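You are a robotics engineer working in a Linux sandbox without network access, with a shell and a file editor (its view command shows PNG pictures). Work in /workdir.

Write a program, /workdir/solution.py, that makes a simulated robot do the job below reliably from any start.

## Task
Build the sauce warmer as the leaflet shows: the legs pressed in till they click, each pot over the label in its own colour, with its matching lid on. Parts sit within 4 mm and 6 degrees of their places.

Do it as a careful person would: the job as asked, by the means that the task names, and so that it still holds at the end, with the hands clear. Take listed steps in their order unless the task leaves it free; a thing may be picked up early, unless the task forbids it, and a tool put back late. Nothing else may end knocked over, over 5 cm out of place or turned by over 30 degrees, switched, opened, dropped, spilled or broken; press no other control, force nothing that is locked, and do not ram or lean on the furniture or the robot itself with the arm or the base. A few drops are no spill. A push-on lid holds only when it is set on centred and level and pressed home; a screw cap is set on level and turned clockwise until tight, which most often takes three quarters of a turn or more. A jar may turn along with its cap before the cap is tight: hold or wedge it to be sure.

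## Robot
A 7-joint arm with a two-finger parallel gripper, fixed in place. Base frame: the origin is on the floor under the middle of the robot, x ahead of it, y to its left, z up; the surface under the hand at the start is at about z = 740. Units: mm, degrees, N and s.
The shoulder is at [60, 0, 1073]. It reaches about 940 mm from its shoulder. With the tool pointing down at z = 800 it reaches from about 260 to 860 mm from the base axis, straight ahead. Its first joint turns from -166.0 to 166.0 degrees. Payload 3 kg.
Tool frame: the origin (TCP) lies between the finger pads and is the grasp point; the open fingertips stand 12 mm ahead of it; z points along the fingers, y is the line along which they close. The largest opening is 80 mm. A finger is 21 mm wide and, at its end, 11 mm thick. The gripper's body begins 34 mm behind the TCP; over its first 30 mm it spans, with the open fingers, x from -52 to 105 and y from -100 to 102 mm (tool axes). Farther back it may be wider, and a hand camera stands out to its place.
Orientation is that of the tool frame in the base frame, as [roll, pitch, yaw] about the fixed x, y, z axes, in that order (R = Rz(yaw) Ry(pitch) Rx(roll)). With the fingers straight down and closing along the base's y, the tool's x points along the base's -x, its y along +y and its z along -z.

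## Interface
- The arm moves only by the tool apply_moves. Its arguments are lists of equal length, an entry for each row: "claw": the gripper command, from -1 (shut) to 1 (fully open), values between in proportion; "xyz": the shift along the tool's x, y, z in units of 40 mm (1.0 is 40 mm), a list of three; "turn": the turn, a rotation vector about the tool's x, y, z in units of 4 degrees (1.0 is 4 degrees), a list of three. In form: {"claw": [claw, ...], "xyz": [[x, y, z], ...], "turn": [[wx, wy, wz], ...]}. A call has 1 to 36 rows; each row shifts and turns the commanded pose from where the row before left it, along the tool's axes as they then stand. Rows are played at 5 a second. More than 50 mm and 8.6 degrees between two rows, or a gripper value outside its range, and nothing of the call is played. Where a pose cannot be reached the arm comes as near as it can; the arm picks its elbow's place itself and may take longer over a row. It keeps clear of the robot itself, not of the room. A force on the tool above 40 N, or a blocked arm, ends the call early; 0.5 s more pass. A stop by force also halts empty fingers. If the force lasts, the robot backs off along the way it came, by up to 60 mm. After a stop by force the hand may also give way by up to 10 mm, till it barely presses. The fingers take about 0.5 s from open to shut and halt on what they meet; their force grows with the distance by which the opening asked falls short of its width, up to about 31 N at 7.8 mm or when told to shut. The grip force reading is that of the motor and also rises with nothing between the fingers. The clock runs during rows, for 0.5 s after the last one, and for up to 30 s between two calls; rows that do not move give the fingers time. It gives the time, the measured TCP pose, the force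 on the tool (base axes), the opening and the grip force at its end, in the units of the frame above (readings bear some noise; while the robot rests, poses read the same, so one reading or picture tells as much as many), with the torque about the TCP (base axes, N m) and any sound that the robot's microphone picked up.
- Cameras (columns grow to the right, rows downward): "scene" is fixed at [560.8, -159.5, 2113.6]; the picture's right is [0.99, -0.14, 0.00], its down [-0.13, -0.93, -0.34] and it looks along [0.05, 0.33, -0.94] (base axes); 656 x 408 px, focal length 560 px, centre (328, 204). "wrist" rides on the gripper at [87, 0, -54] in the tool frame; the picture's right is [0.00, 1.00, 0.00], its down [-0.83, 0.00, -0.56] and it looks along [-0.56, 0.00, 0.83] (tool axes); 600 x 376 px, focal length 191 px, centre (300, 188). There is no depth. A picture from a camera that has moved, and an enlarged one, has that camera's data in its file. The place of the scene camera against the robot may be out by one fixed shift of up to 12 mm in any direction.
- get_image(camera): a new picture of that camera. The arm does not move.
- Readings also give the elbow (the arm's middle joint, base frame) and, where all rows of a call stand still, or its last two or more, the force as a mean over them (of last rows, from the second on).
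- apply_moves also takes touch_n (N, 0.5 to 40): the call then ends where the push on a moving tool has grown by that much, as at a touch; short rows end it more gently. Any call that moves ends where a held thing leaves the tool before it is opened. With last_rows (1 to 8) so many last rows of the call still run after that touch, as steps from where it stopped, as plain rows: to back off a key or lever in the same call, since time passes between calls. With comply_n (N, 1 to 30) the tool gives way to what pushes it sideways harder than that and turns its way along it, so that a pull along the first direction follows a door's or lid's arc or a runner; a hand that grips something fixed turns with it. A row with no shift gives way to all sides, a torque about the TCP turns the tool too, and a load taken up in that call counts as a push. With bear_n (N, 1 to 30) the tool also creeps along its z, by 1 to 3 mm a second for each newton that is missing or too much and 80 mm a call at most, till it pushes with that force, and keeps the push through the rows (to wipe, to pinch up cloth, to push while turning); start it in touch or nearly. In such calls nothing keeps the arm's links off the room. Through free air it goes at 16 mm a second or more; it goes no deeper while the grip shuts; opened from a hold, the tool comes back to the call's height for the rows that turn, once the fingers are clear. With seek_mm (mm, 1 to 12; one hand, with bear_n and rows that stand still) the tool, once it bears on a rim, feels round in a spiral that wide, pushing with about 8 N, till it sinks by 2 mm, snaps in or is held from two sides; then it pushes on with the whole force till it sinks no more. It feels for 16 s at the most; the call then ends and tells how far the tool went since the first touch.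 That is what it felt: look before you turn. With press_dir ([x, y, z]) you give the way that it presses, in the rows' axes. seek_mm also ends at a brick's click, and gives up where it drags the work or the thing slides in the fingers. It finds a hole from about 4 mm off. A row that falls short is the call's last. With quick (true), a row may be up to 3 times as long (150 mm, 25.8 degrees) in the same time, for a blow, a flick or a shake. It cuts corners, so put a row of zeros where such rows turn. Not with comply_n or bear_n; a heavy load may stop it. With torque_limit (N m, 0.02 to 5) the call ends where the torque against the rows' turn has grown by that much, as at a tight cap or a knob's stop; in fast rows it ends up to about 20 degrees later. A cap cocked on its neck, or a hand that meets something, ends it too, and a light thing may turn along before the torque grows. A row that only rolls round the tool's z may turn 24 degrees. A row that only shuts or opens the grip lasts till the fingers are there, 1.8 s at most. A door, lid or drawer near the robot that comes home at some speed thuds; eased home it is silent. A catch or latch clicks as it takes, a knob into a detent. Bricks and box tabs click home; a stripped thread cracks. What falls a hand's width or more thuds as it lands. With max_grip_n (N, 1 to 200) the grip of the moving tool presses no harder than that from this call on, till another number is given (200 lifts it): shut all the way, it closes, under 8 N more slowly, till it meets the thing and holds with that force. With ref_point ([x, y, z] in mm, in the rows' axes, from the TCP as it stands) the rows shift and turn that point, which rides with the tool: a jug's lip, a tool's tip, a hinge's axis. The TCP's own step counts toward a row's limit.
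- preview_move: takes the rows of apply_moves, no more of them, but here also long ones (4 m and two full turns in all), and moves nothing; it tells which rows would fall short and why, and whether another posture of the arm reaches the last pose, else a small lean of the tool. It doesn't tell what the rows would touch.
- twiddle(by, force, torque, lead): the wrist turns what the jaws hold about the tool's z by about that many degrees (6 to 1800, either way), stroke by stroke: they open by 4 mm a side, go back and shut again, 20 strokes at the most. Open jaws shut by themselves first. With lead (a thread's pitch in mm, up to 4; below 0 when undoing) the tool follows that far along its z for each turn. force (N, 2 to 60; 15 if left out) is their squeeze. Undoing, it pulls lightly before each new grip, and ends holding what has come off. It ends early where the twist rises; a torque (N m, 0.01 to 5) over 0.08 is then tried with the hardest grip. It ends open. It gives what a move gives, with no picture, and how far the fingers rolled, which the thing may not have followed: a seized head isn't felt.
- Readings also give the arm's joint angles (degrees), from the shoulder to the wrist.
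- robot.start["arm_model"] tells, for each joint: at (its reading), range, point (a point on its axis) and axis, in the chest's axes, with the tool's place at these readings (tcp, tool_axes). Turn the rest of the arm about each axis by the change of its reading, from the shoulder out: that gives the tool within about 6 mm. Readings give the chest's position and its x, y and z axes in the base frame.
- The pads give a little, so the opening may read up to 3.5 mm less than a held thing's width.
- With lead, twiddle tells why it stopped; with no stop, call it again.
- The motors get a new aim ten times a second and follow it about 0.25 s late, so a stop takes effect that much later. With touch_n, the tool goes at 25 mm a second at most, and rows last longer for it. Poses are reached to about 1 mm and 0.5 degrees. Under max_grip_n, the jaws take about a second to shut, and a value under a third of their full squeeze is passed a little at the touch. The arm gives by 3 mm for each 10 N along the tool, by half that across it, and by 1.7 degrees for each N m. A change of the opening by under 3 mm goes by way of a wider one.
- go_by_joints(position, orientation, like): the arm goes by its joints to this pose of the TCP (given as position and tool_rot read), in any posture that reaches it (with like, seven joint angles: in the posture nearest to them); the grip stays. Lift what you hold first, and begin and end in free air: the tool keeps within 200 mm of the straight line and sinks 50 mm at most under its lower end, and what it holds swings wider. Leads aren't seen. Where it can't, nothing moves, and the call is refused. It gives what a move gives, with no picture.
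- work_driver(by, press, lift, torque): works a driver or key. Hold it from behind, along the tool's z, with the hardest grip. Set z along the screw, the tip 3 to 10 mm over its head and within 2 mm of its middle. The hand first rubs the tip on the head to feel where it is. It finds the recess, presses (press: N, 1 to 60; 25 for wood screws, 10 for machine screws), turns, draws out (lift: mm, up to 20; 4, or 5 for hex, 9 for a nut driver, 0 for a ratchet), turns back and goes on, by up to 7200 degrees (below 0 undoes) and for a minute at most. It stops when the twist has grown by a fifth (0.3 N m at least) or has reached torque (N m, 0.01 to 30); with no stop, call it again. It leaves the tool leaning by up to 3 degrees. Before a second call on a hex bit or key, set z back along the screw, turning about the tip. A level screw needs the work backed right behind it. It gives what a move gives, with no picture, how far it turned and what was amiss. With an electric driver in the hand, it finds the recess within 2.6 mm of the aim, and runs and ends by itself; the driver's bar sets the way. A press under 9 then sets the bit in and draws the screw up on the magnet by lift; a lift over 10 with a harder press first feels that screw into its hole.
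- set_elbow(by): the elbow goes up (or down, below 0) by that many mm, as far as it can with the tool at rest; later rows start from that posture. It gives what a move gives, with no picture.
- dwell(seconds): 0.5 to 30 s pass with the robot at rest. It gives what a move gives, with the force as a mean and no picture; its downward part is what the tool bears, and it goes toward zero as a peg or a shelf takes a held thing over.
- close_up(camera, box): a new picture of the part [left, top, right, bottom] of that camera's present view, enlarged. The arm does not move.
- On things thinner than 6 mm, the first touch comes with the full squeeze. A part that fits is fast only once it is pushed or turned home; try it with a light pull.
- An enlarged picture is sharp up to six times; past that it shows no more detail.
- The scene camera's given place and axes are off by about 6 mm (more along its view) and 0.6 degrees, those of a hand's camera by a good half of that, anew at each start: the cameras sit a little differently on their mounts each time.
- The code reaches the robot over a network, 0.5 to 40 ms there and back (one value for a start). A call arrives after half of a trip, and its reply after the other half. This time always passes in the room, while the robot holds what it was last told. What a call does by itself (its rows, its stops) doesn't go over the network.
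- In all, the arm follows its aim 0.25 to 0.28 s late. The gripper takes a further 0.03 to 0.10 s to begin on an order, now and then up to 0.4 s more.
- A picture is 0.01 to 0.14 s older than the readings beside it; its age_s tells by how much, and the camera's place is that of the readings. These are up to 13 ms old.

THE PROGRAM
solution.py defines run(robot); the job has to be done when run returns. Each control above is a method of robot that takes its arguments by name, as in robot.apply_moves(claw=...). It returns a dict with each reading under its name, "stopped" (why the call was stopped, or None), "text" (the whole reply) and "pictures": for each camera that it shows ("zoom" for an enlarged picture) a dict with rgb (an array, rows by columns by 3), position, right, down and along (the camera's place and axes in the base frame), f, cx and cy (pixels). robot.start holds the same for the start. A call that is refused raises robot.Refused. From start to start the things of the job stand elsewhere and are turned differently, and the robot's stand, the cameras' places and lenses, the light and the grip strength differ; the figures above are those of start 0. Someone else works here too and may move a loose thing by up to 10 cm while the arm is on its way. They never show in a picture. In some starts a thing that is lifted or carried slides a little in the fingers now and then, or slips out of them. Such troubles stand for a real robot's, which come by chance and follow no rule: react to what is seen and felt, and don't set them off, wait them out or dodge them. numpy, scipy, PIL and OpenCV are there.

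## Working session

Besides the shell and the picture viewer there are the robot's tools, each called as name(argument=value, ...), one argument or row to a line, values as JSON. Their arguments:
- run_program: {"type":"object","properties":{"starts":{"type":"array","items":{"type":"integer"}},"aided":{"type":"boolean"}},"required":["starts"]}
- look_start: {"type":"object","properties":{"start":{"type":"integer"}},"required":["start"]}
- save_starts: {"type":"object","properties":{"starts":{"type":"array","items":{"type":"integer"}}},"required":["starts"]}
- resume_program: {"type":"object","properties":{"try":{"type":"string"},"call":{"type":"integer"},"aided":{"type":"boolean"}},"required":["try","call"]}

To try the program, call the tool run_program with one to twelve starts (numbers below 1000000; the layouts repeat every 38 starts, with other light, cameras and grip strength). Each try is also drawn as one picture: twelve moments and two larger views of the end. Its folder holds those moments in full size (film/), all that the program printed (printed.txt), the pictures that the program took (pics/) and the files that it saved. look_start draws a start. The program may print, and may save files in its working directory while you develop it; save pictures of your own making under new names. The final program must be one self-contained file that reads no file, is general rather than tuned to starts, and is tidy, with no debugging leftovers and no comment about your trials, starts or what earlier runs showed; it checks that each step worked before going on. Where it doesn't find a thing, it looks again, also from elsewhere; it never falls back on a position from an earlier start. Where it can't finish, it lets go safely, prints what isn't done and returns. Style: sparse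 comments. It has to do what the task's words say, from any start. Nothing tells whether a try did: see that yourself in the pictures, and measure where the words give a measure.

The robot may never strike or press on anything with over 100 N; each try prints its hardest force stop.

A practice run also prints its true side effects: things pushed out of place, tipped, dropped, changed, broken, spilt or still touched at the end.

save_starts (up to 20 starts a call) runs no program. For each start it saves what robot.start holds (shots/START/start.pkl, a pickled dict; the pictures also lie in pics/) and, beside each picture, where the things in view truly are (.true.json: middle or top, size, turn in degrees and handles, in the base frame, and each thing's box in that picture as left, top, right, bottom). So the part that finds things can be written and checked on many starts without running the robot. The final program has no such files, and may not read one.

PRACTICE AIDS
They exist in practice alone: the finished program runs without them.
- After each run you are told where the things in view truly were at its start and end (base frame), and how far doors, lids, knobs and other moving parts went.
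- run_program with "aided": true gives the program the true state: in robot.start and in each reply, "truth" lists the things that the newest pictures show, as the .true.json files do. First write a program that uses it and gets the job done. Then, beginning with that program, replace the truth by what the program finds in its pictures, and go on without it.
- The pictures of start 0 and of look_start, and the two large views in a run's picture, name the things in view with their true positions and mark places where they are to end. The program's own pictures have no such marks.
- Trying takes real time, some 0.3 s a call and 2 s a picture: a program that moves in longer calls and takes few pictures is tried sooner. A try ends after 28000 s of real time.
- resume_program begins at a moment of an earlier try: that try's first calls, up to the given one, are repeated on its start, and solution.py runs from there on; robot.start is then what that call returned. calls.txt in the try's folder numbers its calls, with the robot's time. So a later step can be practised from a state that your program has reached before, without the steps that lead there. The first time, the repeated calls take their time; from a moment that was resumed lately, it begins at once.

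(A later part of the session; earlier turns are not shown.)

```bash
cd /workdir && ls && wc -l src/*.py
```

```text
build.py
calls.py
core.py
dev.py
devlog.py
devv.py
drawlay.py
ed.py
hd.py
lay.py
lib0.py
ll.sh
mont.py
moved.py
pics
probe.py
runs
shots
sl.sh
solution.py
src
start0
t_arm.py
t_arm2.py
t_arm3.py
t_bend.py
t_bias.py
t_bp.py
t_cal.py
t_cal2.py
t_cal3.py
t_col.py
t_det.py
t_det2.py
t_drop.py
t_dry.py
t_end.py
t_end2.py
t_fall.py
t_fall2.py
t_fall3.py
t_fall4.py
t_fl.py
t_follow.py
t_free.py
t_free2.py
t_geo.py
t_geom.py
t_geom2.py
t_h2.py
t_h3.py
t_h3v.py
t_h5.py
t_hand.py
t_hc.py
t_hl.py
t_hold.py
t_leg.py
t_lg.py
t_lg2.py
t_lg3.py
t_lg4.py
t_lie.py
t_lie2.py
t_low.py
t_meas.py
t_path.py
t_pics.py
t_pin.py
t_pin2.py
t_pin3.py
t_pl.py
t_pl2.py
t_pl3.py
t_pl4.py
t_pl5.py
t_plan.py
t_route.py
t_show.py
t_slide.py
t_stand.py
t_tab.py
t_tea.py
t_top.py
t_tr.py
t_wb.py
t_wb2.py
t_why.py
t_wick.py
tmp
x_drop.py
x_force.py
x_hold.py
x_lay.py
x_piv.py
x_resume.py
x_scat.py
x_see.py
x_slip.py
x_slip2.py
x_stand.py
x_stop1.py
   95 src/a_geometry.py
  263 src/b_views.py
  217 src/c_edges.py
  447 src/d_planner.py
   96 src/e_arm.py
  315 src/f_scout.py
  398 src/g_job.py
 1831 total
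PIVOT WORKS (x_piv.py, run 025): vertical hand, TCP at s=90..94 from foot, z=floor+13.3, max_grip_n=1 (6 rows), arc radius s-4 about foot, ends 6-8deg from upright; then max_grip_n=200. Leg 0.75N. Leg tray is loose (can be dragged). Fit on wood only 0.47-0.59, z biased.
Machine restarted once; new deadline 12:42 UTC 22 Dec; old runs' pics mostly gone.
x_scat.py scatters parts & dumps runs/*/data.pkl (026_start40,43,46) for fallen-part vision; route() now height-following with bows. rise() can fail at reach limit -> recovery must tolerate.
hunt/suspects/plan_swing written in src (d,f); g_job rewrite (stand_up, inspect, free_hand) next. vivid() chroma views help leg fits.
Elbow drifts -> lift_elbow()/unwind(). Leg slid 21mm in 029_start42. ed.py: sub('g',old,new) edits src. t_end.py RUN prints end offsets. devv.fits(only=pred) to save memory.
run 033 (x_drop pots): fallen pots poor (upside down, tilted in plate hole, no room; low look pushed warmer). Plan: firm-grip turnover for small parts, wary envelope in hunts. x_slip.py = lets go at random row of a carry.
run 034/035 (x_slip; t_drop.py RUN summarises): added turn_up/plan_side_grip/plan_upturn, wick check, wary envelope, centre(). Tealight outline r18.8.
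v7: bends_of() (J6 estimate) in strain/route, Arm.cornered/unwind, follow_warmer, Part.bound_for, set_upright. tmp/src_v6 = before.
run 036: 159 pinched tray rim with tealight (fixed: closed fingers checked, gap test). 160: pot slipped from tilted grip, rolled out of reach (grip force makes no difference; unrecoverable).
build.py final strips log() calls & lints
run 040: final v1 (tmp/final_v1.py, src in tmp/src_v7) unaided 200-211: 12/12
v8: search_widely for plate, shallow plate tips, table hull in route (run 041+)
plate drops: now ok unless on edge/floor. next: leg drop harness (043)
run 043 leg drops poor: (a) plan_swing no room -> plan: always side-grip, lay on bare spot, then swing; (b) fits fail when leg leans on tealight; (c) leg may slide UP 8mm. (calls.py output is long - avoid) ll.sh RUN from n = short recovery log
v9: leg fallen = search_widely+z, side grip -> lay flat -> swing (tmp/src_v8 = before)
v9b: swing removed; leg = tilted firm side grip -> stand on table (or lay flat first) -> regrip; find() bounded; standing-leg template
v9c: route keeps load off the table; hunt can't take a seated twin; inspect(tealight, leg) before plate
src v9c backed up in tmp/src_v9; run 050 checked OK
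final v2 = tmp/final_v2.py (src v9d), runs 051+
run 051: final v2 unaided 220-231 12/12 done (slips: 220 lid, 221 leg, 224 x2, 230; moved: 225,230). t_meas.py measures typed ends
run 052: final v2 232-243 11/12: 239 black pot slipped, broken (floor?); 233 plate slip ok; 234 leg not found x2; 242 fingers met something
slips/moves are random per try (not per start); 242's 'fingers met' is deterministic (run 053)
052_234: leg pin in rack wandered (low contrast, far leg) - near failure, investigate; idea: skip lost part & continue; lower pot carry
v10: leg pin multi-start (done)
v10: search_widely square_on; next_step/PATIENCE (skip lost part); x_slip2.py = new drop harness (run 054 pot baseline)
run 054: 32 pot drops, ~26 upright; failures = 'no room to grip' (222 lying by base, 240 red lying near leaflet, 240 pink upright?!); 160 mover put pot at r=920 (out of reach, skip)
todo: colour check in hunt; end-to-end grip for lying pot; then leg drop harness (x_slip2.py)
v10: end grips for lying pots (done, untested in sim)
```

```bash
cd /workdir && cat src/f_scout.py
```

```text
# ---------------------------------------------------------------- finding things

SWEEPS = ([(35, 440, 0), (0, 440, 0), (-35, 440, 0), (-25, 650, 0), (0, 650, 0), (25, 650, 0)],
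          [(48, 560, 80), (12, 540, 80), (-18, 540, -70), (-48, 560, -70)])
WARMER_LOOKS = ((0, 258, 0), (-85, 168, 0), (0, 128, 0), (90, 168, 0), (175, 178, 0), (175, 138, 20))
PART_LOOKS = ((-75, 125, 0), (0, 125, 0), (75, 125, 0))
SMALL = ("tealight", "pot", "lid")


def log(*a):
    pass


class Scout:
    """Keeps the picture of the world up to date."""

    def __init__(self, robot):
        self.arm, self.world = Arm(robot), World()
        scene = robot.start["pictures"]["scene"]
        position, along = np.array(scene["position"]), np.array(scene["along"])
        self.middle = position + along * (TABLE - position[2]) / along[2]
        self.chart = self.first_views = self.load = self.held = None
        self.blanks = []

    def travel(self, goal, rest=2):
        load = None if self.load is None else self.load.beads(self.held)
        berths = [post(p.T, 75, p.solids()[-1][6]) for p in self.world.loose(*SMALL) if p is not self.load]
        solids = np.vstack([self.world.solids(self.load), post(pose(), 2000, TRAY_FLOOR)] + berths)
        self.arm.lift_elbow()
        self.arm.move(route(self.arm.aim, goal, self.arm.gap, solids, load, self.world.table), 35, rest)

    def survey(self):
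        """Finds everything, or finds it again; looks from other places too if something is missing."""
        world, views = self.world, []
        self.arm.unwind()
        for sweep in SWEEPS:
            for offset, radius, turn in sweep:
                yaw = azimuth(self.middle) + offset
                self.travel(hand_pose(apply(pose(*SHOULDER[:2], 1090, yaw), (radius, 0, 0)), yaw + turn))
                views.append(self.arm.look())
            if self.first_views is None:
                self.first_views = list(views)
                self.arm.eye.balance(views, self.middle)
            if world.base is None:
                self.find_base(views)
            elif not self.check_warmer(self.nearest(views, world.base)):
                self.follow_warmer(views)
            if world.base is not None:
                covered = world.covered() if world.seated("plate") else []
                self.chart = Chart([v.without(covered) for v in views], world.base[:2, 3], 660, 3)
                self.find_table()
                self.find_trays(views)
                self.find_parts(views)
                if all(part.T is not None for part in world.parts):
                    return
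        if world.base is None:
            raise Setback("the base wasn't found")

    def find_base(self, views):
        world, chart = self.world, Chart(views, self.middle, 640, 5)
        base, score = chart.find(BASE_TEMPLATE, np.arange(0, 360, 8))
        log('base', score)
        if score < 0.4:
            return
        behind = chart.beyond([pose(*SHOULDER)], apart(base, pose(*SHOULDER))) & ~chart.beyond([base], 450)
        leaflet, score = chart.find(LEAFLET_TEMPLATE, azimuth(base[:3, 3]) + np.arange(-160, -19, 4), behind)
        log('leaflet', score, leaflet[:2, 3], yaw_of(leaflet))
        world.leaflet = leaflet if score > 0.8 else None
        world.base = shifted(base, z=BASE_TOP)
        self.calibrate(self.look_round_warmer())

    def follow_warmer(self, views):
        """Finds the warmer again after it has been moved."""
        world, before = self.world, self.world.base
        template = BASE_TEMPLATE + (RAISED_PLATE_TEMPLATE if world.seated("plate") else [])
        base, score = Chart(views, before[:2, 3], 320, 4).find(template, yaw_of(before) + np.arange(-40, 41, 5))
        log('follow', score, (base - before)[:2, 3], wrap(yaw_of(base) - yaw_of(before)))
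        if score > 0.3:
            world.move_warmer(shifted(base, z=BASE_TOP) @ inverse(before))
            if not self.check_warmer(self.look_round_warmer(), 0.0, 10):
                world.move_warmer(before @ inverse(world.base))

    def look_round(self, place, looks, points, margin):
        """Close pictures of a place from several sides."""
        views, facing, solids = [], azimuth(place[:3, 3]), self.world.solids()
        for turn, height, tilt in looks:
            for lift, pull in sorted(grid(*[(0, 30, 60, 100, 150)] * 2), key=sum):
                T = hand_pose(apply(pose(*place[:3, 3], facing), (-pull, 0, height + lift)), facing + turn, tilt)
                if strain(T) < 3 and clearance(T[None], 80, solids)[0] > 25:
                    self.travel(T)
                    views.append(self.arm.look(apply(place, points), margin))
                    break
        return views

    def look_round_warmer(self):
        return self.look_round(self.world.base, WARMER_LOOKS, grid((-145, 145), (-64, 64), (0,)), 8)

    def calibrate(self, views):
        """Measures the base and the camera's seat together, and reads the labels."""
        world = self.world
        world.base, found = fit(views, base_outline(), world.base, LEVEL, widths=(8, 7, 6, 5, 4, 3, 2, 1.5, 1, 1), calibrate=True)
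        log('calibrated', found, self.arm.eye.mount, world.base[:3, 3], yaw_of(world.base))
        if found < 0.6:
            world.base, self.arm.eye.mount = None, np.zeros(6)
            return
        labels = [apply(world.base, np.pad(patch(34, 6, k * PITCH, LABEL_ROW), ((0, 0), (0, 1)))) for k in (-1, 0, 1)]
        shares = {c: [sum(v.share(c, points) or 0 for v in views) for points in labels] for c in COLOURS}
        world.labels = max(permutations(COLOURS), key=lambda order: sum(shares[c][k] for k, c in enumerate(order)))
        log(world.labels)

    def find_table(self):
        top = cv2.erode((self.chart.layer("wood+green", TABLE) > 0.7).astype(np.uint8), np.ones((9, 9), np.uint8)) > 0
        self.world.table = cv2.convexHull(np.vstack([self.chart.xy[top], self.world.covered()[0][:, :2]]).astype(np.float32))

    def find_trays(self, views):
        world, chart = self.world, Chart(views, self.world.base[:2, 3], 660, 4)
        world.trays = []
        for _ in range(2):
            tray, score = chart.find(TRAY_TEMPLATE, np.arange(0, 180, 6), chart.beyond(world.trays, 230))
            log('tray', score, tray[:2, 3], yaw_of(tray))
            if score > 0.4:
                world.trays.append(tray)
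        plate = world.every("plate")[0]
        if plate.seat is not None or plate.misses:
            return
        if not self.confirm(plate, views):
            T, score = chart.find(plate_template(TABLE + 21), np.arange(0, 180, 6))
            plate.T = shifted(T, z=TABLE + 16)
            log('plate', score)
            if score < 0.4 or not self.confirm(plate, views):
                plate.T = None
        if plate.T is not None:
            rack, score = Chart(views, plate.T[:2, 3], 260, 2).find(RACK_TEMPLATE, yaw_of(plate.T) + np.arange(-6, 7, 3))
            rack, _ = fit(self.nearest(views, rack, 3), RACK_OUTLINE, shifted(rack, z=TABLE + 26), LEVEL, 7)
            log('rack', score, _, (inverse(plate.T) @ rack)[:2, 3])
            if score > 0.4:
                world.rack = rack

    def find_parts(self, views):
        world = self.world
        for part in world.loose(*SMALL):
            if part.fallen or not self.confirm(part, views):
                part.T = None
        for part in world.lost(*SMALL):
            if part.misses < 2:
                part.T = self.seek(part, views)
        spare = self.find_legs(views)
        world.wary = True   # a lost part may be lying on the warmer
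        for part in world.lost(*KINDS):
            self.hunt(part, views)
        world.wary = False
        if len(views) > len(SWEEPS[0]):
            for part in world.lost(*SMALL):
                part.T = self.seek(part, views)
            for leg, T in zip(world.lost("leg"), spare):
                leg.T = T
        for pot in world.seated("pot").values():
            bare = all(lid.T is not None and apart(lid.T, pot.T) > 55 for lid in world.every("lid"))
            if bare and not self.confirm(pot, views):
                pot.T = pot.seat = None

    def find_legs(self, views):
        """Finds the legs that stand in the rack; returns its other places, the likeliest first."""
        world = self.world
        if world.rack is None:
            return []
        places = [world.rack @ pose(x, 0, -18) for x in RACK_PLACES]
        ways = (STANDING / 5,), (LEANING, 1.5)
        fits = sorted((max(fit(self.nearest(views, T, 3), OUTLINES["leg"], T, *way)[1] for way in ways), k)
                      for k, T in enumerate(places))
        log('legs', np.array(fits).ravel())
        for leg in world.every("leg"):
            if leg.seat is None:
                leg.T = places[fits.pop()[1]] if fits[-1][0] > 0.5 else None
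        return [places[k] for _, k in fits[::-1]]

    @staticmethod
    def nearest(views, T, n=2):
        views = [v for v in views if v.sees(v.project(T[None, None, :3, 3])).all()]
        return sorted(views, key=lambda v: apart(v.camera(), T))[:n]

    def confirm(self, part, views):
        if part.T is None:
            return False
        T, found = fit(self.nearest(views, part.T), OUTLINES[part.kind], part.T, LEVEL if part.kind == "plate" else STANDING, 4)
        log('confirm', part.name, found, T[:3, 3], (T - part.T)[:2, 3])
        if found > 0.5:
            part.T = T
        return found > 0.5

    def seek(self, part, views):
        taken = [p.T for p in self.world.parts if p.T is not None]
        best = (0.2, None)
        for _ in range(3):
            T, score = self.chart.find(part_template(part.kind, part.colour, TABLE + 2), allowed=self.chart.beyond(taken, 35))
            taken.append(T)
            if score > 0.3:
                T, found = fit(self.nearest(views, T), OUTLINES[part.kind], shifted(T, z=self.world.floor(T)), STANDING, 4)
                log('   candidate', part.name, score, found, T[:3, 3])
                best = max(best, (score * found * (found > 0.5), T), key=lambda b: b[0])
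        log('seek', part.name, best[0], None if best[1] is None else best[1][:3, 3])
        return best[1]

    def suspects(self, part, views):
        """The likeliest places for a part that has fallen, by colour and by what has changed."""
        world, places = self.world, list(self.blanks)
        for view, earlier in zip(views, self.first_views):
            view.compare(earlier)
        known = [p.hull(p.T) for p in world.parts if p.T is not None and p.kind != "plate"]
        views = [v.without(known) for v in views[:len(self.first_views)]]
        beside = Chart([v.without([] if part.kind == "plate" else world.covered()) for v in views], world.base[:2, 3], 660, 3)
        upon = Chart([v.without(world.holes()) for v in views], world.base[:2, 3], 180, 3)
        levels = [(beside, TABLE + 2), (upon, world.floor(shifted(world.base, z=100)))]
        if part.kind == "plate":
            levels = [(beside, z) for z in (TABLE + 4, BASE_TOP, BASE_TOP + 40)]
        radius = 55 if part.kind in SMALL else 75
        within = {beside: True, upon: world.on_base(upon.xy, 20)}
        for _ in range(3):
            finds = [(*chart.find(template, yaws, chart.beyond(places, radius) & within[chart]), z)
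                     for chart, z in levels for template, yaws in stray_templates(part.kind, part.colour, z)]
            T, score, z = max(finds, key=lambda f: f[1])
            log('suspect', part.name, score, T[:2, 3], z)
            if score < (0.6 if part.kind == "plate" else 0.35):
                self.blanks = []
                break
            places.append(T)
            yield shifted(T, z=z)
        if part.bound_for is not None:
            yield part.bound_for

    def fit_fallen(self, part, place, views):
        """Tries each way that the part could rest at this place; returns the best pose and the trust in it."""
        spec, world, middle = KINDS[part.kind], self.world, (0, 0, KINDS[part.kind].middle)
        if part.kind == "plate":
            T = search_widely(views, OUTLINES["plate"], np.r_[place[:2, 3], TABLE + 55], (40, 40, 50, 35, 25, 90))
            T, found = fit(views, OUTLINES["plate"], T, np.array(spec.doubt), 5)
            log('hunt', part.name, found, T[:3, 3], lean_of(T), yaw_of(T))
            return T, found - 0.1
        floor, level = world.floor(place), place[2, 3]
        places = [pose(*place[:2, 3], z) for z in [floor] + [level] * int(abs(level - floor) > 5)]
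        starts, yaws = [shifted(T, z=spec.middle) for T in places], range(0, 360, 24)
        if part.kind == "leg":
            bar = search_widely(views, BAR, np.r_[place[:2, 3], TABLE + 22], (35, 35, 20, 0, 20, 90))
            places, yaws = [pose(*bar[:3, 3], yaw_of(bar)), pose(*place[:2, 3], floor + 3, yaw_of(place))], (0, 180)
        starts += [T @ pose(z=height, yaw=yaw) @ pitched(lean) for T, (lean, height), yaw in product(places, spec.rests, yaws)]
        views = [v.vivid() for v in views]

        def fitted(T, z, search):
            T, found = fit_about(middle, views, ALL_ROUND[part.kind], T, np.array(spec.doubt), search)
            centre = pose(*apply(T, middle))
            lookalikes = SMALL if lean_of(T) > 35 else (part.kind,)
            if any(p.kind in lookalikes and p.T is not None and p is not part and apart(centre, p.T) < 15 for p in world.parts):
                return 0.0, T, z
            return found - 0.01 * max(abs(centre[2, 3] - z) - 6, 0), T, z

        fits = [fitted(T @ pose(z=-spec.middle), T[2, 3], 13) for T in starts]
        found, T, _ = max((fitted(T, z, 4) for _, T, z in sorted(fits, key=lambda f: -f[0])[:3]), key=lambda f: f[0])
        log('hunt', part.name, found, apply(T, middle), lean_of(T), heading(T))
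        return T, found

    def hunt(self, part, views):
        """Looks closely at each likely place for the part, which may be standing, leaning or lying."""
        best = 0.48
        for place in self.suspects(part, views):
            self.blanks.append(place)
            close = self.look_round(place, PART_LOOKS, [(0, 0, 20)], 150 if part.kind == "plate" else 65)
            T, found = self.fit_fallen(part, place, close)
            if found > best:
                best, part.T, part.floor = found, T, self.world.floor(T)
                self.blanks.pop()
            if found > 0.6:
                break

    def load_hull(self):
        return [] if self.load is None else [self.load.hull(self.arm.tool @ self.held)]

    def pin_down(self, part, search=8, slack=0.0):
        """Measures a part from just above it; returns how far it was from where it was thought to be, or None."""
        outline = OUTLINES[part.kind]
        view = self.arm.look(apply(part.T, outline[:, :3]), search + 4).without(self.load_hull())
        T, found = fit([view], outline, part.T, LEVEL if part.kind == "plate" else STANDING, search)
        if part.kind == "leg" and found < 0.6:
            tries = [(shifted(part.T, *d), STANDING, search / 4) for d in grid(*[(-search / 2, 0, search / 2)] * 2)]
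            fits = [fit([view], outline, *way) for way in tries + [(part.T, LEANING, 1.5)]]
            T, found = max([(T, found)] + fits, key=lambda f: f[1])
        log('pin', part.name, found, T[:3, 3], (T - part.T)[:2, 3], yaw_of(T))
        if found < 0.4:
            return None
        off = apart(T, part.T)
        if off > slack:
            part.T = T
        if part.kind == "tealight" and part.misses and not view.shows_wick(T):
            part.T = T @ pose(z=16) @ pitched(180)
            part.floor = self.world.floor(T)
        return off

    def check_warmer(self, views, slack=1.0, search=4):
        """Measures the warmer by its uppermost flat part and follows it if it has moved by more than slack."""
        world = self.world
        plate = world.seated("plate").get(0)
        hulls = [p.hull(p.T) for kind in (("pot", "lid") if plate else ("leg",)) for p in world.seated(kind).values()]
        hulls += self.load_hull()
        if plate:
            before, outline = plate.T, plate_outline(pins=False)
        else:
            before = world.base
            outline = base_outline([k for k in range(4) if k not in world.seated("leg")],
                                   [k for k in range(3) if k not in world.seated("tealight")])
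        T, found = fit([v.without(hulls) for v in views], outline, before, LEVEL * (1, 1, 1, 1, 1, 0.3), search)
        log('warmer', found, (T - before)[:2, 3], wrap(yaw_of(T) - yaw_of(before)))
        if found > 0.45 and max(apart(T @ pose(x), before @ pose(x)) for x in (-110, 110)) > slack:
            world.move_warmer(T @ inverse(before))
        return found > 0.45
```

```bash
cd /workdir && cat src/g_job.py
```

```text
# ---------------------------------------------------------------- the job

STEPS = [(kind, k) for kind, n in (("tealight", 3), ("leg", 4), ("plate", 1), ("pot", 3), ("lid", 3)) for k in range(n)]
ENTRY = {"tealight": 6, "leg": 14, "plate": 12, "pot": 38, "lid": 7}
HELD_OUTLINES = dict(OUTLINES, leg=np.vstack([LEG_TOP, circle(5.9, 0.3, side=1, n=48)]),
                     tealight=np.vstack([OUTLINES["tealight"], circle(18.5, 0.2, side=1)]))
HELD_DOUBTS = {"leg": (0, 0.6, 1.5, 0.4, 1.5, 0), "plate": (2, 2, 2, 1.5, 1.5, 0.8)}
FEELS = [(0, 0)] * 3 + [(r * np.cos(a), r * np.sin(a)) for r, n in ((1.3, 6), (2.5, 10)) for a in np.arange(n) * 2 * np.pi / n]
SLIDES = grid(range(-6, 28, 3), (0,))
SWINGS = grid(range(-4, 25, 4), range(-30, 31, 5))
HOVER, AWKWARD, PATIENCE = 32.0, 9.0, 8


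class Job(Scout):
    def __init__(self, robot):
        super().__init__(robot)
        self.grip = self.subject = None
        self.failures = Counter()

    # ------------------------------------------------------------ handling

    def holding(self):
        return self.load is not None and abs(self.arm.gap - self.grip.width) < 3.5

    def feel_load(self):
        if not self.holding():
            raise Setback(f"the {self.load.name} isn't held any more")

    def check_hold(self, guesses=SLIDES):
        """Measures how the load sits between the fingers; each guess is a slide and a swing in the grip."""
        arm, part = self.arm, self.load
        self.feel_load()
        if part.kind != "leg":
            guesses = guesses[(guesses[:, 0] >= 0) & (guesses[:, 0] < 16)]
        outline, expected = HELD_OUTLINES[part.kind], arm.tool @ self.held
        pivot = inverse(self.held)[:3, 3] - (0, 0, 5)
        starts = [expected @ pose(*pivot) @ pitched(swing) @ pose(*-pivot) @ pose(z=-slide) for slide, swing in guesses]
        view = arm.look([apply(T, outline[:, :3]) for T in starts], 8, part.kind == "leg")
        if part.kind == "leg" and part.bound_for is not None:
            view.hide(apply(part.bound_for, circle(7.5, ENTRY["leg"], n=12)[:, :3]))
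        spread = np.array(HELD_DOUBTS.get(part.kind, (0.5, 0.3, 1, 0, 1.5, 0)))
        fits = [fit_about(pivot, [view], outline, T, spread, 2.5, (2, 1.5, 1.2, 1, 1)) for T in starts]
        T, found = fits[np.argmax([f[1] for f in fits] - abs(guesses) @ (0.004, 0.002))]
        change = inverse(expected) @ T
        log('hold', part.name, found, change[:3, 3], Rotation.from_matrix(change[:3, :3]).as_rotvec(degrees=True))
        held = inverse(arm.tool) @ T
        if found < 0.5:
            if part.kind == "leg" and not guesses[:, 1].any():
                self.check_hold(SWINGS)
            elif part.misses < 2:
                raise Setback(f"the {part.name} sits badly in the fingers")
        elif part.kind == "plate":
            self.held = held
        elif part.kind == "leg" or np.linalg.norm(change[:3, 3]) > 2.2 or lean_of(change) > 4:
            self.held = pose(held[0, 3], 0, held[2, 3]) @ pitched(np.degrees(np.arctan2(held[0, 2], held[2, 2])))

    def check_support(self, kind, k, slack):
        """Measures what the load is to be set on."""
        if kind == "lid":
            seen = self.pin_down(self.world.seated("pot")[k], 3, slack) is not None
        else:
            seen = self.check_warmer([self.arm.look()], slack)
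        if not seen and self.load.misses < (1 if kind == "plate" else 2):
            raise Setback(f"the place for the {self.load.name} isn't where it was")

    def locate(self, part, search):
        off = self.pin_down(part, search)
        if off is None:
            raise Setback(f"the {part.name} isn't where it was")
        return off

    def reach_for(self, part, target, height):
        """Plans a grip and goes to above it."""
        _, grip = plan_grip(part, target, self.world.solids(part))
        if grip is None:
            raise Setback(f"there is no room to grip the {part.name}")
        log('grip', part.name, _, 'tilt', np.degrees(np.arcsin(grip.tool[2, 0])), np.array(wrist_of(grip.tool)[1:]), grip.opening)
        self.arm.claw, self.grip = grip.opening / 40 - 1, grip
        self.travel(shifted(grip.tool, z=height))
        return grip

    def descend(self, part, goal, height, leeway):
        """Lowers the open fingers round a part, by touch; they may end up to leeway short."""
        arm = self.arm
        part.bad_grips += (goal,)
        arm.settle(shifted(goal, z=height), 0.9, 20)
        for _ in range(3):
            if arm.lower(arm.tool[2, 3] - goal[2, 3], 5, 5):
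                if arm.tool[2, 3] > goal[2, 3] + leeway:
                    raise Setback(f"the fingers met something above the {part.name}")
                arm.rise(0.8)
                break
            if abs(arm.tool[2, 3] - goal[2, 3]) < (0.5 if part.kind == "tealight" else 1.5):
                break
        part.bad_grips = part.bad_grips[:-1]

    def pick(self, part, target):
        arm, self.subject = self.arm, part
        search, height = 8, 130 if part.kind == "plate" else 70
        for _ in range(5):
            grip = self.reach_for(part, target, height)
            relative = inverse(part.T) @ grip.tool
            if part.fallen:
                self.turn_up(part, grip)
                search = 16 if part.kind in SMALL else 8
            elif self.locate(part, search) < 2.5 and not part.fallen:
                break
        else:
            raise Setback(f"the {part.name} doesn't stay put")
        self.descend(part, part.T @ relative, height - 25, max(13 - relative[2, 3], 1.5))
        if part.kind != "leg" and self.locate(part, 4) > 3.5:
            raise Setback(f"the {part.name} has moved")
        arm.open_to(0)
        log('at grip', (inverse(part.T @ relative) @ arm.tool)[:3, 3], 'gap', arm.gap)
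        held = inverse(arm.tool) @ part.T
        if part.kind != "plate":
            held[:3, :3] = inverse(grip.local)[:3, :3]
        held[1, 3] = inverse(grip.local)[1, 3]
        self.lift(part, held)

    def lift(self, part, held):
        if not -3.5 < self.arm.gap - self.grip.width < 1.8:
            part.bad_grips += (self.grip.tool,)
            raise Setback(f"the {part.name} wasn't gripped properly")
        self.load, self.held = part, held
        way = 48 * (self.arm.tool @ held)[:3, 2] if part.kind == "leg" and not part.fallen else (0, 0, 35)
        self.arm.move([shifted(self.arm.aim, *way)], 12, 1)
        self.feel_load()

    def turn_up(self, part, grip):
        """Carries a fallen part to a bare place and sets it upright there."""
        arm, spot = self.arm, self.free_spot(part)
        if spot is None:
            raise Setback(f"there is no room to turn the {part.name} up")
        self.descend(part, grip.tool, 45, 2.5)
        arm.open_to(0)
        log('side grip', (inverse(grip.tool) @ arm.tool)[:3, 3], 'gap', arm.gap)
        self.lift(part, inverse(arm.tool) @ part.T)
        self.set_upright(spot)

    def set_upright(self, spot):
        arm, part = self.arm, self.load
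        setting = self.held, self.grip.width + 14, spot, self.world.solids(part)
        goal = plan_leg_upturn(*setting) if part.kind == "leg" else plan_upturn(part, *setting)
        if goal is None:
            raise Setback(f"there is no room to set the {part.name} down")
        self.travel(shifted(goal, z=40))
        arm.settle(shifted(goal, z=12), 2)
        arm.lower(16, 4, 2)
        log('turned up', lean_of(arm.tool @ self.held), (arm.tool - goal)[:3, 3], spot[:3, 3])
        T, part.bound_for = arm.tool @ self.held, spot
        self.let_go(T if part.kind == "leg" and lean_of(T) > 35 else spot)

    def bring(self, target, height):
        """Carries the load to above a place; returns the turn about the vertical that it is to have there."""
        part = self.load
        for spare in (0, 3):
            place = shifted(target, z=spare)
            cost, tool = best_pose(place, inverse(self.held), turns_of(part.kind), self.grip.width + 10,
                                   self.world.solids(part), wrist_of(self.arm.tool)[2])
            if np.isfinite(cost):
                self.travel(shifted(tool, z=height - spare))
                return inverse(place) @ tool @ self.held
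        raise Setback(f"there is no room to set the {part.name} down")

    def hover(self, place, height, guesses=SLIDES):
        """Holds the load above a place, and measures its hold until that agrees."""
        for _ in range(3):
            before = self.held
            self.arm.move([shifted(place @ inverse(before), z=height)], 10, 1)
            self.check_hold(guesses)
            if np.linalg.norm((self.held - before)[:3, 3]) < 4:
                break

    def let_go(self, T):
        part = self.load
        self.arm.open_to(self.grip.width + 14)
        part.T, self.load = T, None
        self.arm.rise(130 if part.kind == "plate" else 70, 15, 2)

    def set_in(self, goal):
        """Lowers the load by touch and presses it; returns whether it went home. A leg has to click."""
        arm, kind, clicks = self.arm, self.load.kind, self.arm.clicks
        touched = arm.lower(arm.aim[2, 3] - goal[2, 3] + 9, 6, 2.5)
        log('set', self.load.name, touched, (arm.tool - goal)[:3, 3], arm.clicks > clicks)
        self.feel_load()
        home = touched and arm.tool[2, 3] - goal[2, 3] < 2.5
        if kind == "lid" and home or kind == "leg" and touched and arm.clicks == clicks:
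            arm.lower(20, 12, 1.5)
            log('pressed', self.load.name, (arm.tool - goal)[:3, 3], arm.clicks > clicks)
        return arm.clicks > clicks if kind == "leg" else home

    def centre(self, goal):
        """Eases the load back within the play that its seat leaves."""
        arm = self.arm
        if apart(arm.tool, goal) > 1.0:
            arm.play(path(arm.aim, shifted(arm.aim, *(goal - arm.tool)[:2, 3], 0.5), 1.0), touch_n=4)
            log('centred', self.load.name, (arm.tool - goal)[:3, 3])

    def insert(self, k):
        """Sets the load into its seat, feeling round for it if it lands on the rim."""
        arm, world, part = self.arm, self.world, self.load
        kind, entry = part.kind, ENTRY[part.kind]
        part.bound_for = world.seat(kind, k)
        turn = self.bring(world.seat(kind, k), entry + HOVER)
        for n, offset in enumerate(FEELS):
            if n in (0, 2, 9) or kind == "leg":
                self.hover(world.seat(kind, k) @ turn, entry + HOVER, SWINGS if kind == "leg" and n % 5 == 3 else SLIDES)
                self.check_support(kind, k, 1.0 * (n == 0))
            goal = world.seat(kind, k) @ turn @ inverse(self.held)
            arm.settle(shifted(goal, *offset, entry + 4))
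            log('above', n, (arm.tool - goal)[:3, 3])
            if self.set_in(goal):
                break
            early = arm.tool[2, 3] - goal[2, 3] - entry
            arm.rise(max(4 - early, entry + 4 if kind == "leg" else 4), 6)
            if kind == "leg" and early > 2:
                self.held = self.held @ pose(z=-early)
        else:
            raise Setback(f"the {part.name} doesn't go in")
        if kind != "leg":
            self.centre(shifted(goal, *offset))
        self.let_go(world.seat(kind, k) @ turn)
        if min(self.locate(part, 4), apart(part.T, world.seat(kind, k, measured=False))) > 3.2 or part.fallen:
            raise Setback(f"the {part.name} doesn't sit in its place")
        part.seat, self.blanks = k, []

    def put_down(self, spot):
        """Sets the load on a bare place, or a leg into the rack."""
        arm, is_leg = self.arm, self.load.kind == "leg"
        height = HOVER + (18 if is_leg else 4)
        turn = self.bring(spot, height)
        for offset in FEELS[2:9] if is_leg else FEELS[:1]:
            self.hover(spot @ turn, height)
            goal = spot @ turn @ inverse(self.held)
            arm.settle(shifted(goal, *offset, 22))
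            if arm.lower(34, 5, 2.5) and arm.tool[2, 3] < goal[2, 3] + 13:
                return self.let_go(spot @ pose(*(inverse(spot) @ arm.tool @ self.held)[:2, 3]))
            arm.rise(20)
        raise Setback(f"the {self.load.name} found no footing")

    # ------------------------------------------------------------ making room

    def free_spot(self, part):
        """The nearest bare place from which the part is easy to take, even beside the finished warmer."""
        world, chart = self.world, self.chart
        solids = world.solids(part, finished=True)
        spots = chart.xy[::7, ::7][chart.response([("wood", TABLE, annulus(0, 50), 1.0)], 0)[::7, ::7] > 0.85]
        spots = np.vstack([spots] + [apply(tray, grid((-60, 0, 60), (-100, -50, 0, 50, 100), (0,)))[:, :2] for tray in world.trays])
        room = np.min([distance(np.insert(spots, 2, TABLE, 1), thing) for thing in solids], 0)
        reach = np.linalg.norm(spots - SHOULDER[:2], axis=1)
        cost = np.linalg.norm(spots - part.T[:2, 3], axis=1) + 6 * np.maximum(90 - room, 0)
        cost += 3 * np.maximum(abs(reach - 500) - 150, 0) + 3 * brink(world.table, spots)
        roomy = room > (70 if part.kind == "leg" else 42)
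        for xy in spots[roomy][np.argsort(cost[roomy])][:25]:
            spot = pose(*xy, world.floor(pose(*xy)))
            there = lying_legs(spot) if part.kind == "leg" else [Part(part.kind, "", spot)]
            if any(plan_grip(p, None, solids)[0] < 2 for p in there) and plan_grip(part, spot, world.solids(part))[1]:
                return spot
        return None

    def set_aside(self, part):
        spot = self.free_spot(part)
        log('aside', part.name, part.T[:2, 3], None if spot is None else spot[:3, 3])
        if spot is not None:
            self.pick(part, spot)
            self.put_down(spot)

    def clear_round_warmer(self):
        """Moves the pots and lids that the finished warmer would leave no room to take."""
        world = self.world
        for part in world.loose("pot", "lid"):
            later = plan_grip(part, None, world.solids(part, finished=True))[0]
            if later > 4 and plan_grip(part, None, world.solids(part))[0] < later - 2.5:
                self.set_aside(part)

    def make_room(self, part, cost):
        """Moves the part to a handier place, or the neighbour that is in the way, if that helps."""
        world = self.world
        options = [(plan_grip(part, None, world.solids(part))[0], part)] if part.kind in SMALL else []
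        for other in world.loose(*SMALL):
            if other is not part and apart(other.T, part.T) < 220:
                taking = plan_grip(other, None, world.solids(other))[0]
                options.append((max(taking, plan_grip(part, None, world.solids(part, other))[0]) + 1, other))
        easier, chosen = min(options, key=lambda o: o[0], default=(np.inf, None))
        if easier < cost - 3:
            self.set_aside(chosen)

    # ------------------------------------------------------------ the leaflet's steps

    def remaining(self):
        return [(kind, k) for kind, k in STEPS if k not in self.world.seated(kind)]

    def next_step(self):
        """The first open step that has something to rest on and hasn't been given up."""
        left = self.remaining()
        for kind, k in left:
            footing = {"plate": [("leg", n) for n in range(4)], "pot": [("plate", 0)], "lid": [("pot", k)]}.get(kind, [])
            if self.failures[kind, k] < PATIENCE and not any(step in left for step in footing):
                return kind, k
        return None

    def colour_for(self, kind, k):
        return self.world.labels[k] if kind in ("pot", "lid") else ""

    def choose(self, kind, k):
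        world = self.world
        parts = [p for p in world.loose(kind) if p.colour == self.colour_for(kind, k)]
        if not parts:
            raise Setback(f"no {Part(kind, self.colour_for(kind, k)).name} was found")
        options = [(plan_grip(p, world.seat(kind, k), world.solids(p))[0], p) for p in parts]
        astray = [(cost, p) for cost, p in options if cost < AWKWARD and (p.fallen or world.floor(p.T) > TRAY_FLOOR)]
        return min(astray or options, key=lambda o: o[0])

    def do_step(self, kind, k):
        if kind in ("leg", "plate") and k == 0:
            self.clear_round_warmer()
        if kind == "plate":
            self.inspect("tealight", "leg")
        cost, part = self.choose(kind, k)
        for _ in range(2):
            if cost > AWKWARD:
                self.make_room(part, cost)
                cost, part = self.choose(kind, k)
        self.pick(part, self.world.seat(kind, k))
        self.insert(k)

    def inspect(self, *kinds):
        """Checks from several sides that the parts of these kinds still sit in their places."""
        world = self.world
        views = self.look_round(world.seat("lid", 1), PART_LOOKS, grid((-135, 135), (-45, 45), (0, -80 * ("leg" in kinds))), 12)
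        if not self.check_warmer(views):
            raise Setback("the warmer isn't where it was")
        for kind in kinds:
            for k, part in world.seated(kind).items():
                seat = world.seat(kind, k, measured=False)
                T, found = fit_about((0, 0, 10), views, OUTLINES[kind], seat, np.array([3, 3, 1.5, 2, 2, 0]), 4)
                log('inspect', part.name, found, (T - seat)[:3, 3], lean_of(T))
                if found < 0.35 or apart(T, seat) > 5 or T[2, 3] > seat[2, 3] + 3.5 or lean_of(T) > 6:
                    self.subject, part.seat = part, None
                    raise Setback(f"the {part.name} doesn't sit in its place")

    # ------------------------------------------------------------ getting over setbacks

    def resting_place(self, part):
        if part.kind not in SMALL and not part.fallen:
            return part.T
        spot = self.free_spot(part)
        return pose(*part.T[:2, 3], self.world.floor(part.T)) if spot is None else spot

    def free_hand(self):
        """Sets down what is still held, and lifts the open hand clear."""
        arm = self.arm
        arm.play([arm.aim])
        for _ in range(2):
            if self.holding():
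                with suppress(Setback):
                    arm.unwind()
                    arm.rise(40, 12)
                    (self.set_upright if self.load.fallen else self.put_down)(self.resting_place(self.load))
        if self.holding():
            arm.lower(400, 5, 5)
        self.load = None
        if self.grip is not None:
            arm.open_to(max(self.grip.opening, arm.gap))
        arm.play(path(arm.aim, shifted(arm.aim, z=max(950 - arm.aim[2, 3], 20)), 18))
        arm.claw = 1.0

    def build(self):
        for _ in range(3 * PATIENCE):
            try:
                self.survey()
                while self.next_step():
                    self.do_step(*self.next_step())
                self.inspect("lid")
                with suppress(Setback):
                    self.arm.rise(80)
                return not self.remaining()
            except (Setback, self.arm.robot.Refused) as setback:
                print("Setback:", setback)
                log("SETBACK", setback)
                self.failures[self.next_step()] += 1
                self.free_hand()
                part, self.subject = self.subject, None
                if part is not None and part.seat is None:
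                    part.T, part.misses = None, part.misses + 1
        return False


def run(robot):
    job = Job(robot)
    if job.build():
        print("Done.")
    else:
        missing = [f"{Part(kind, job.colour_for(kind, k)).name} {k + 1}" for kind, k in job.remaining()]
        print("Not done:", ", ".join(missing) or "the last check")
```

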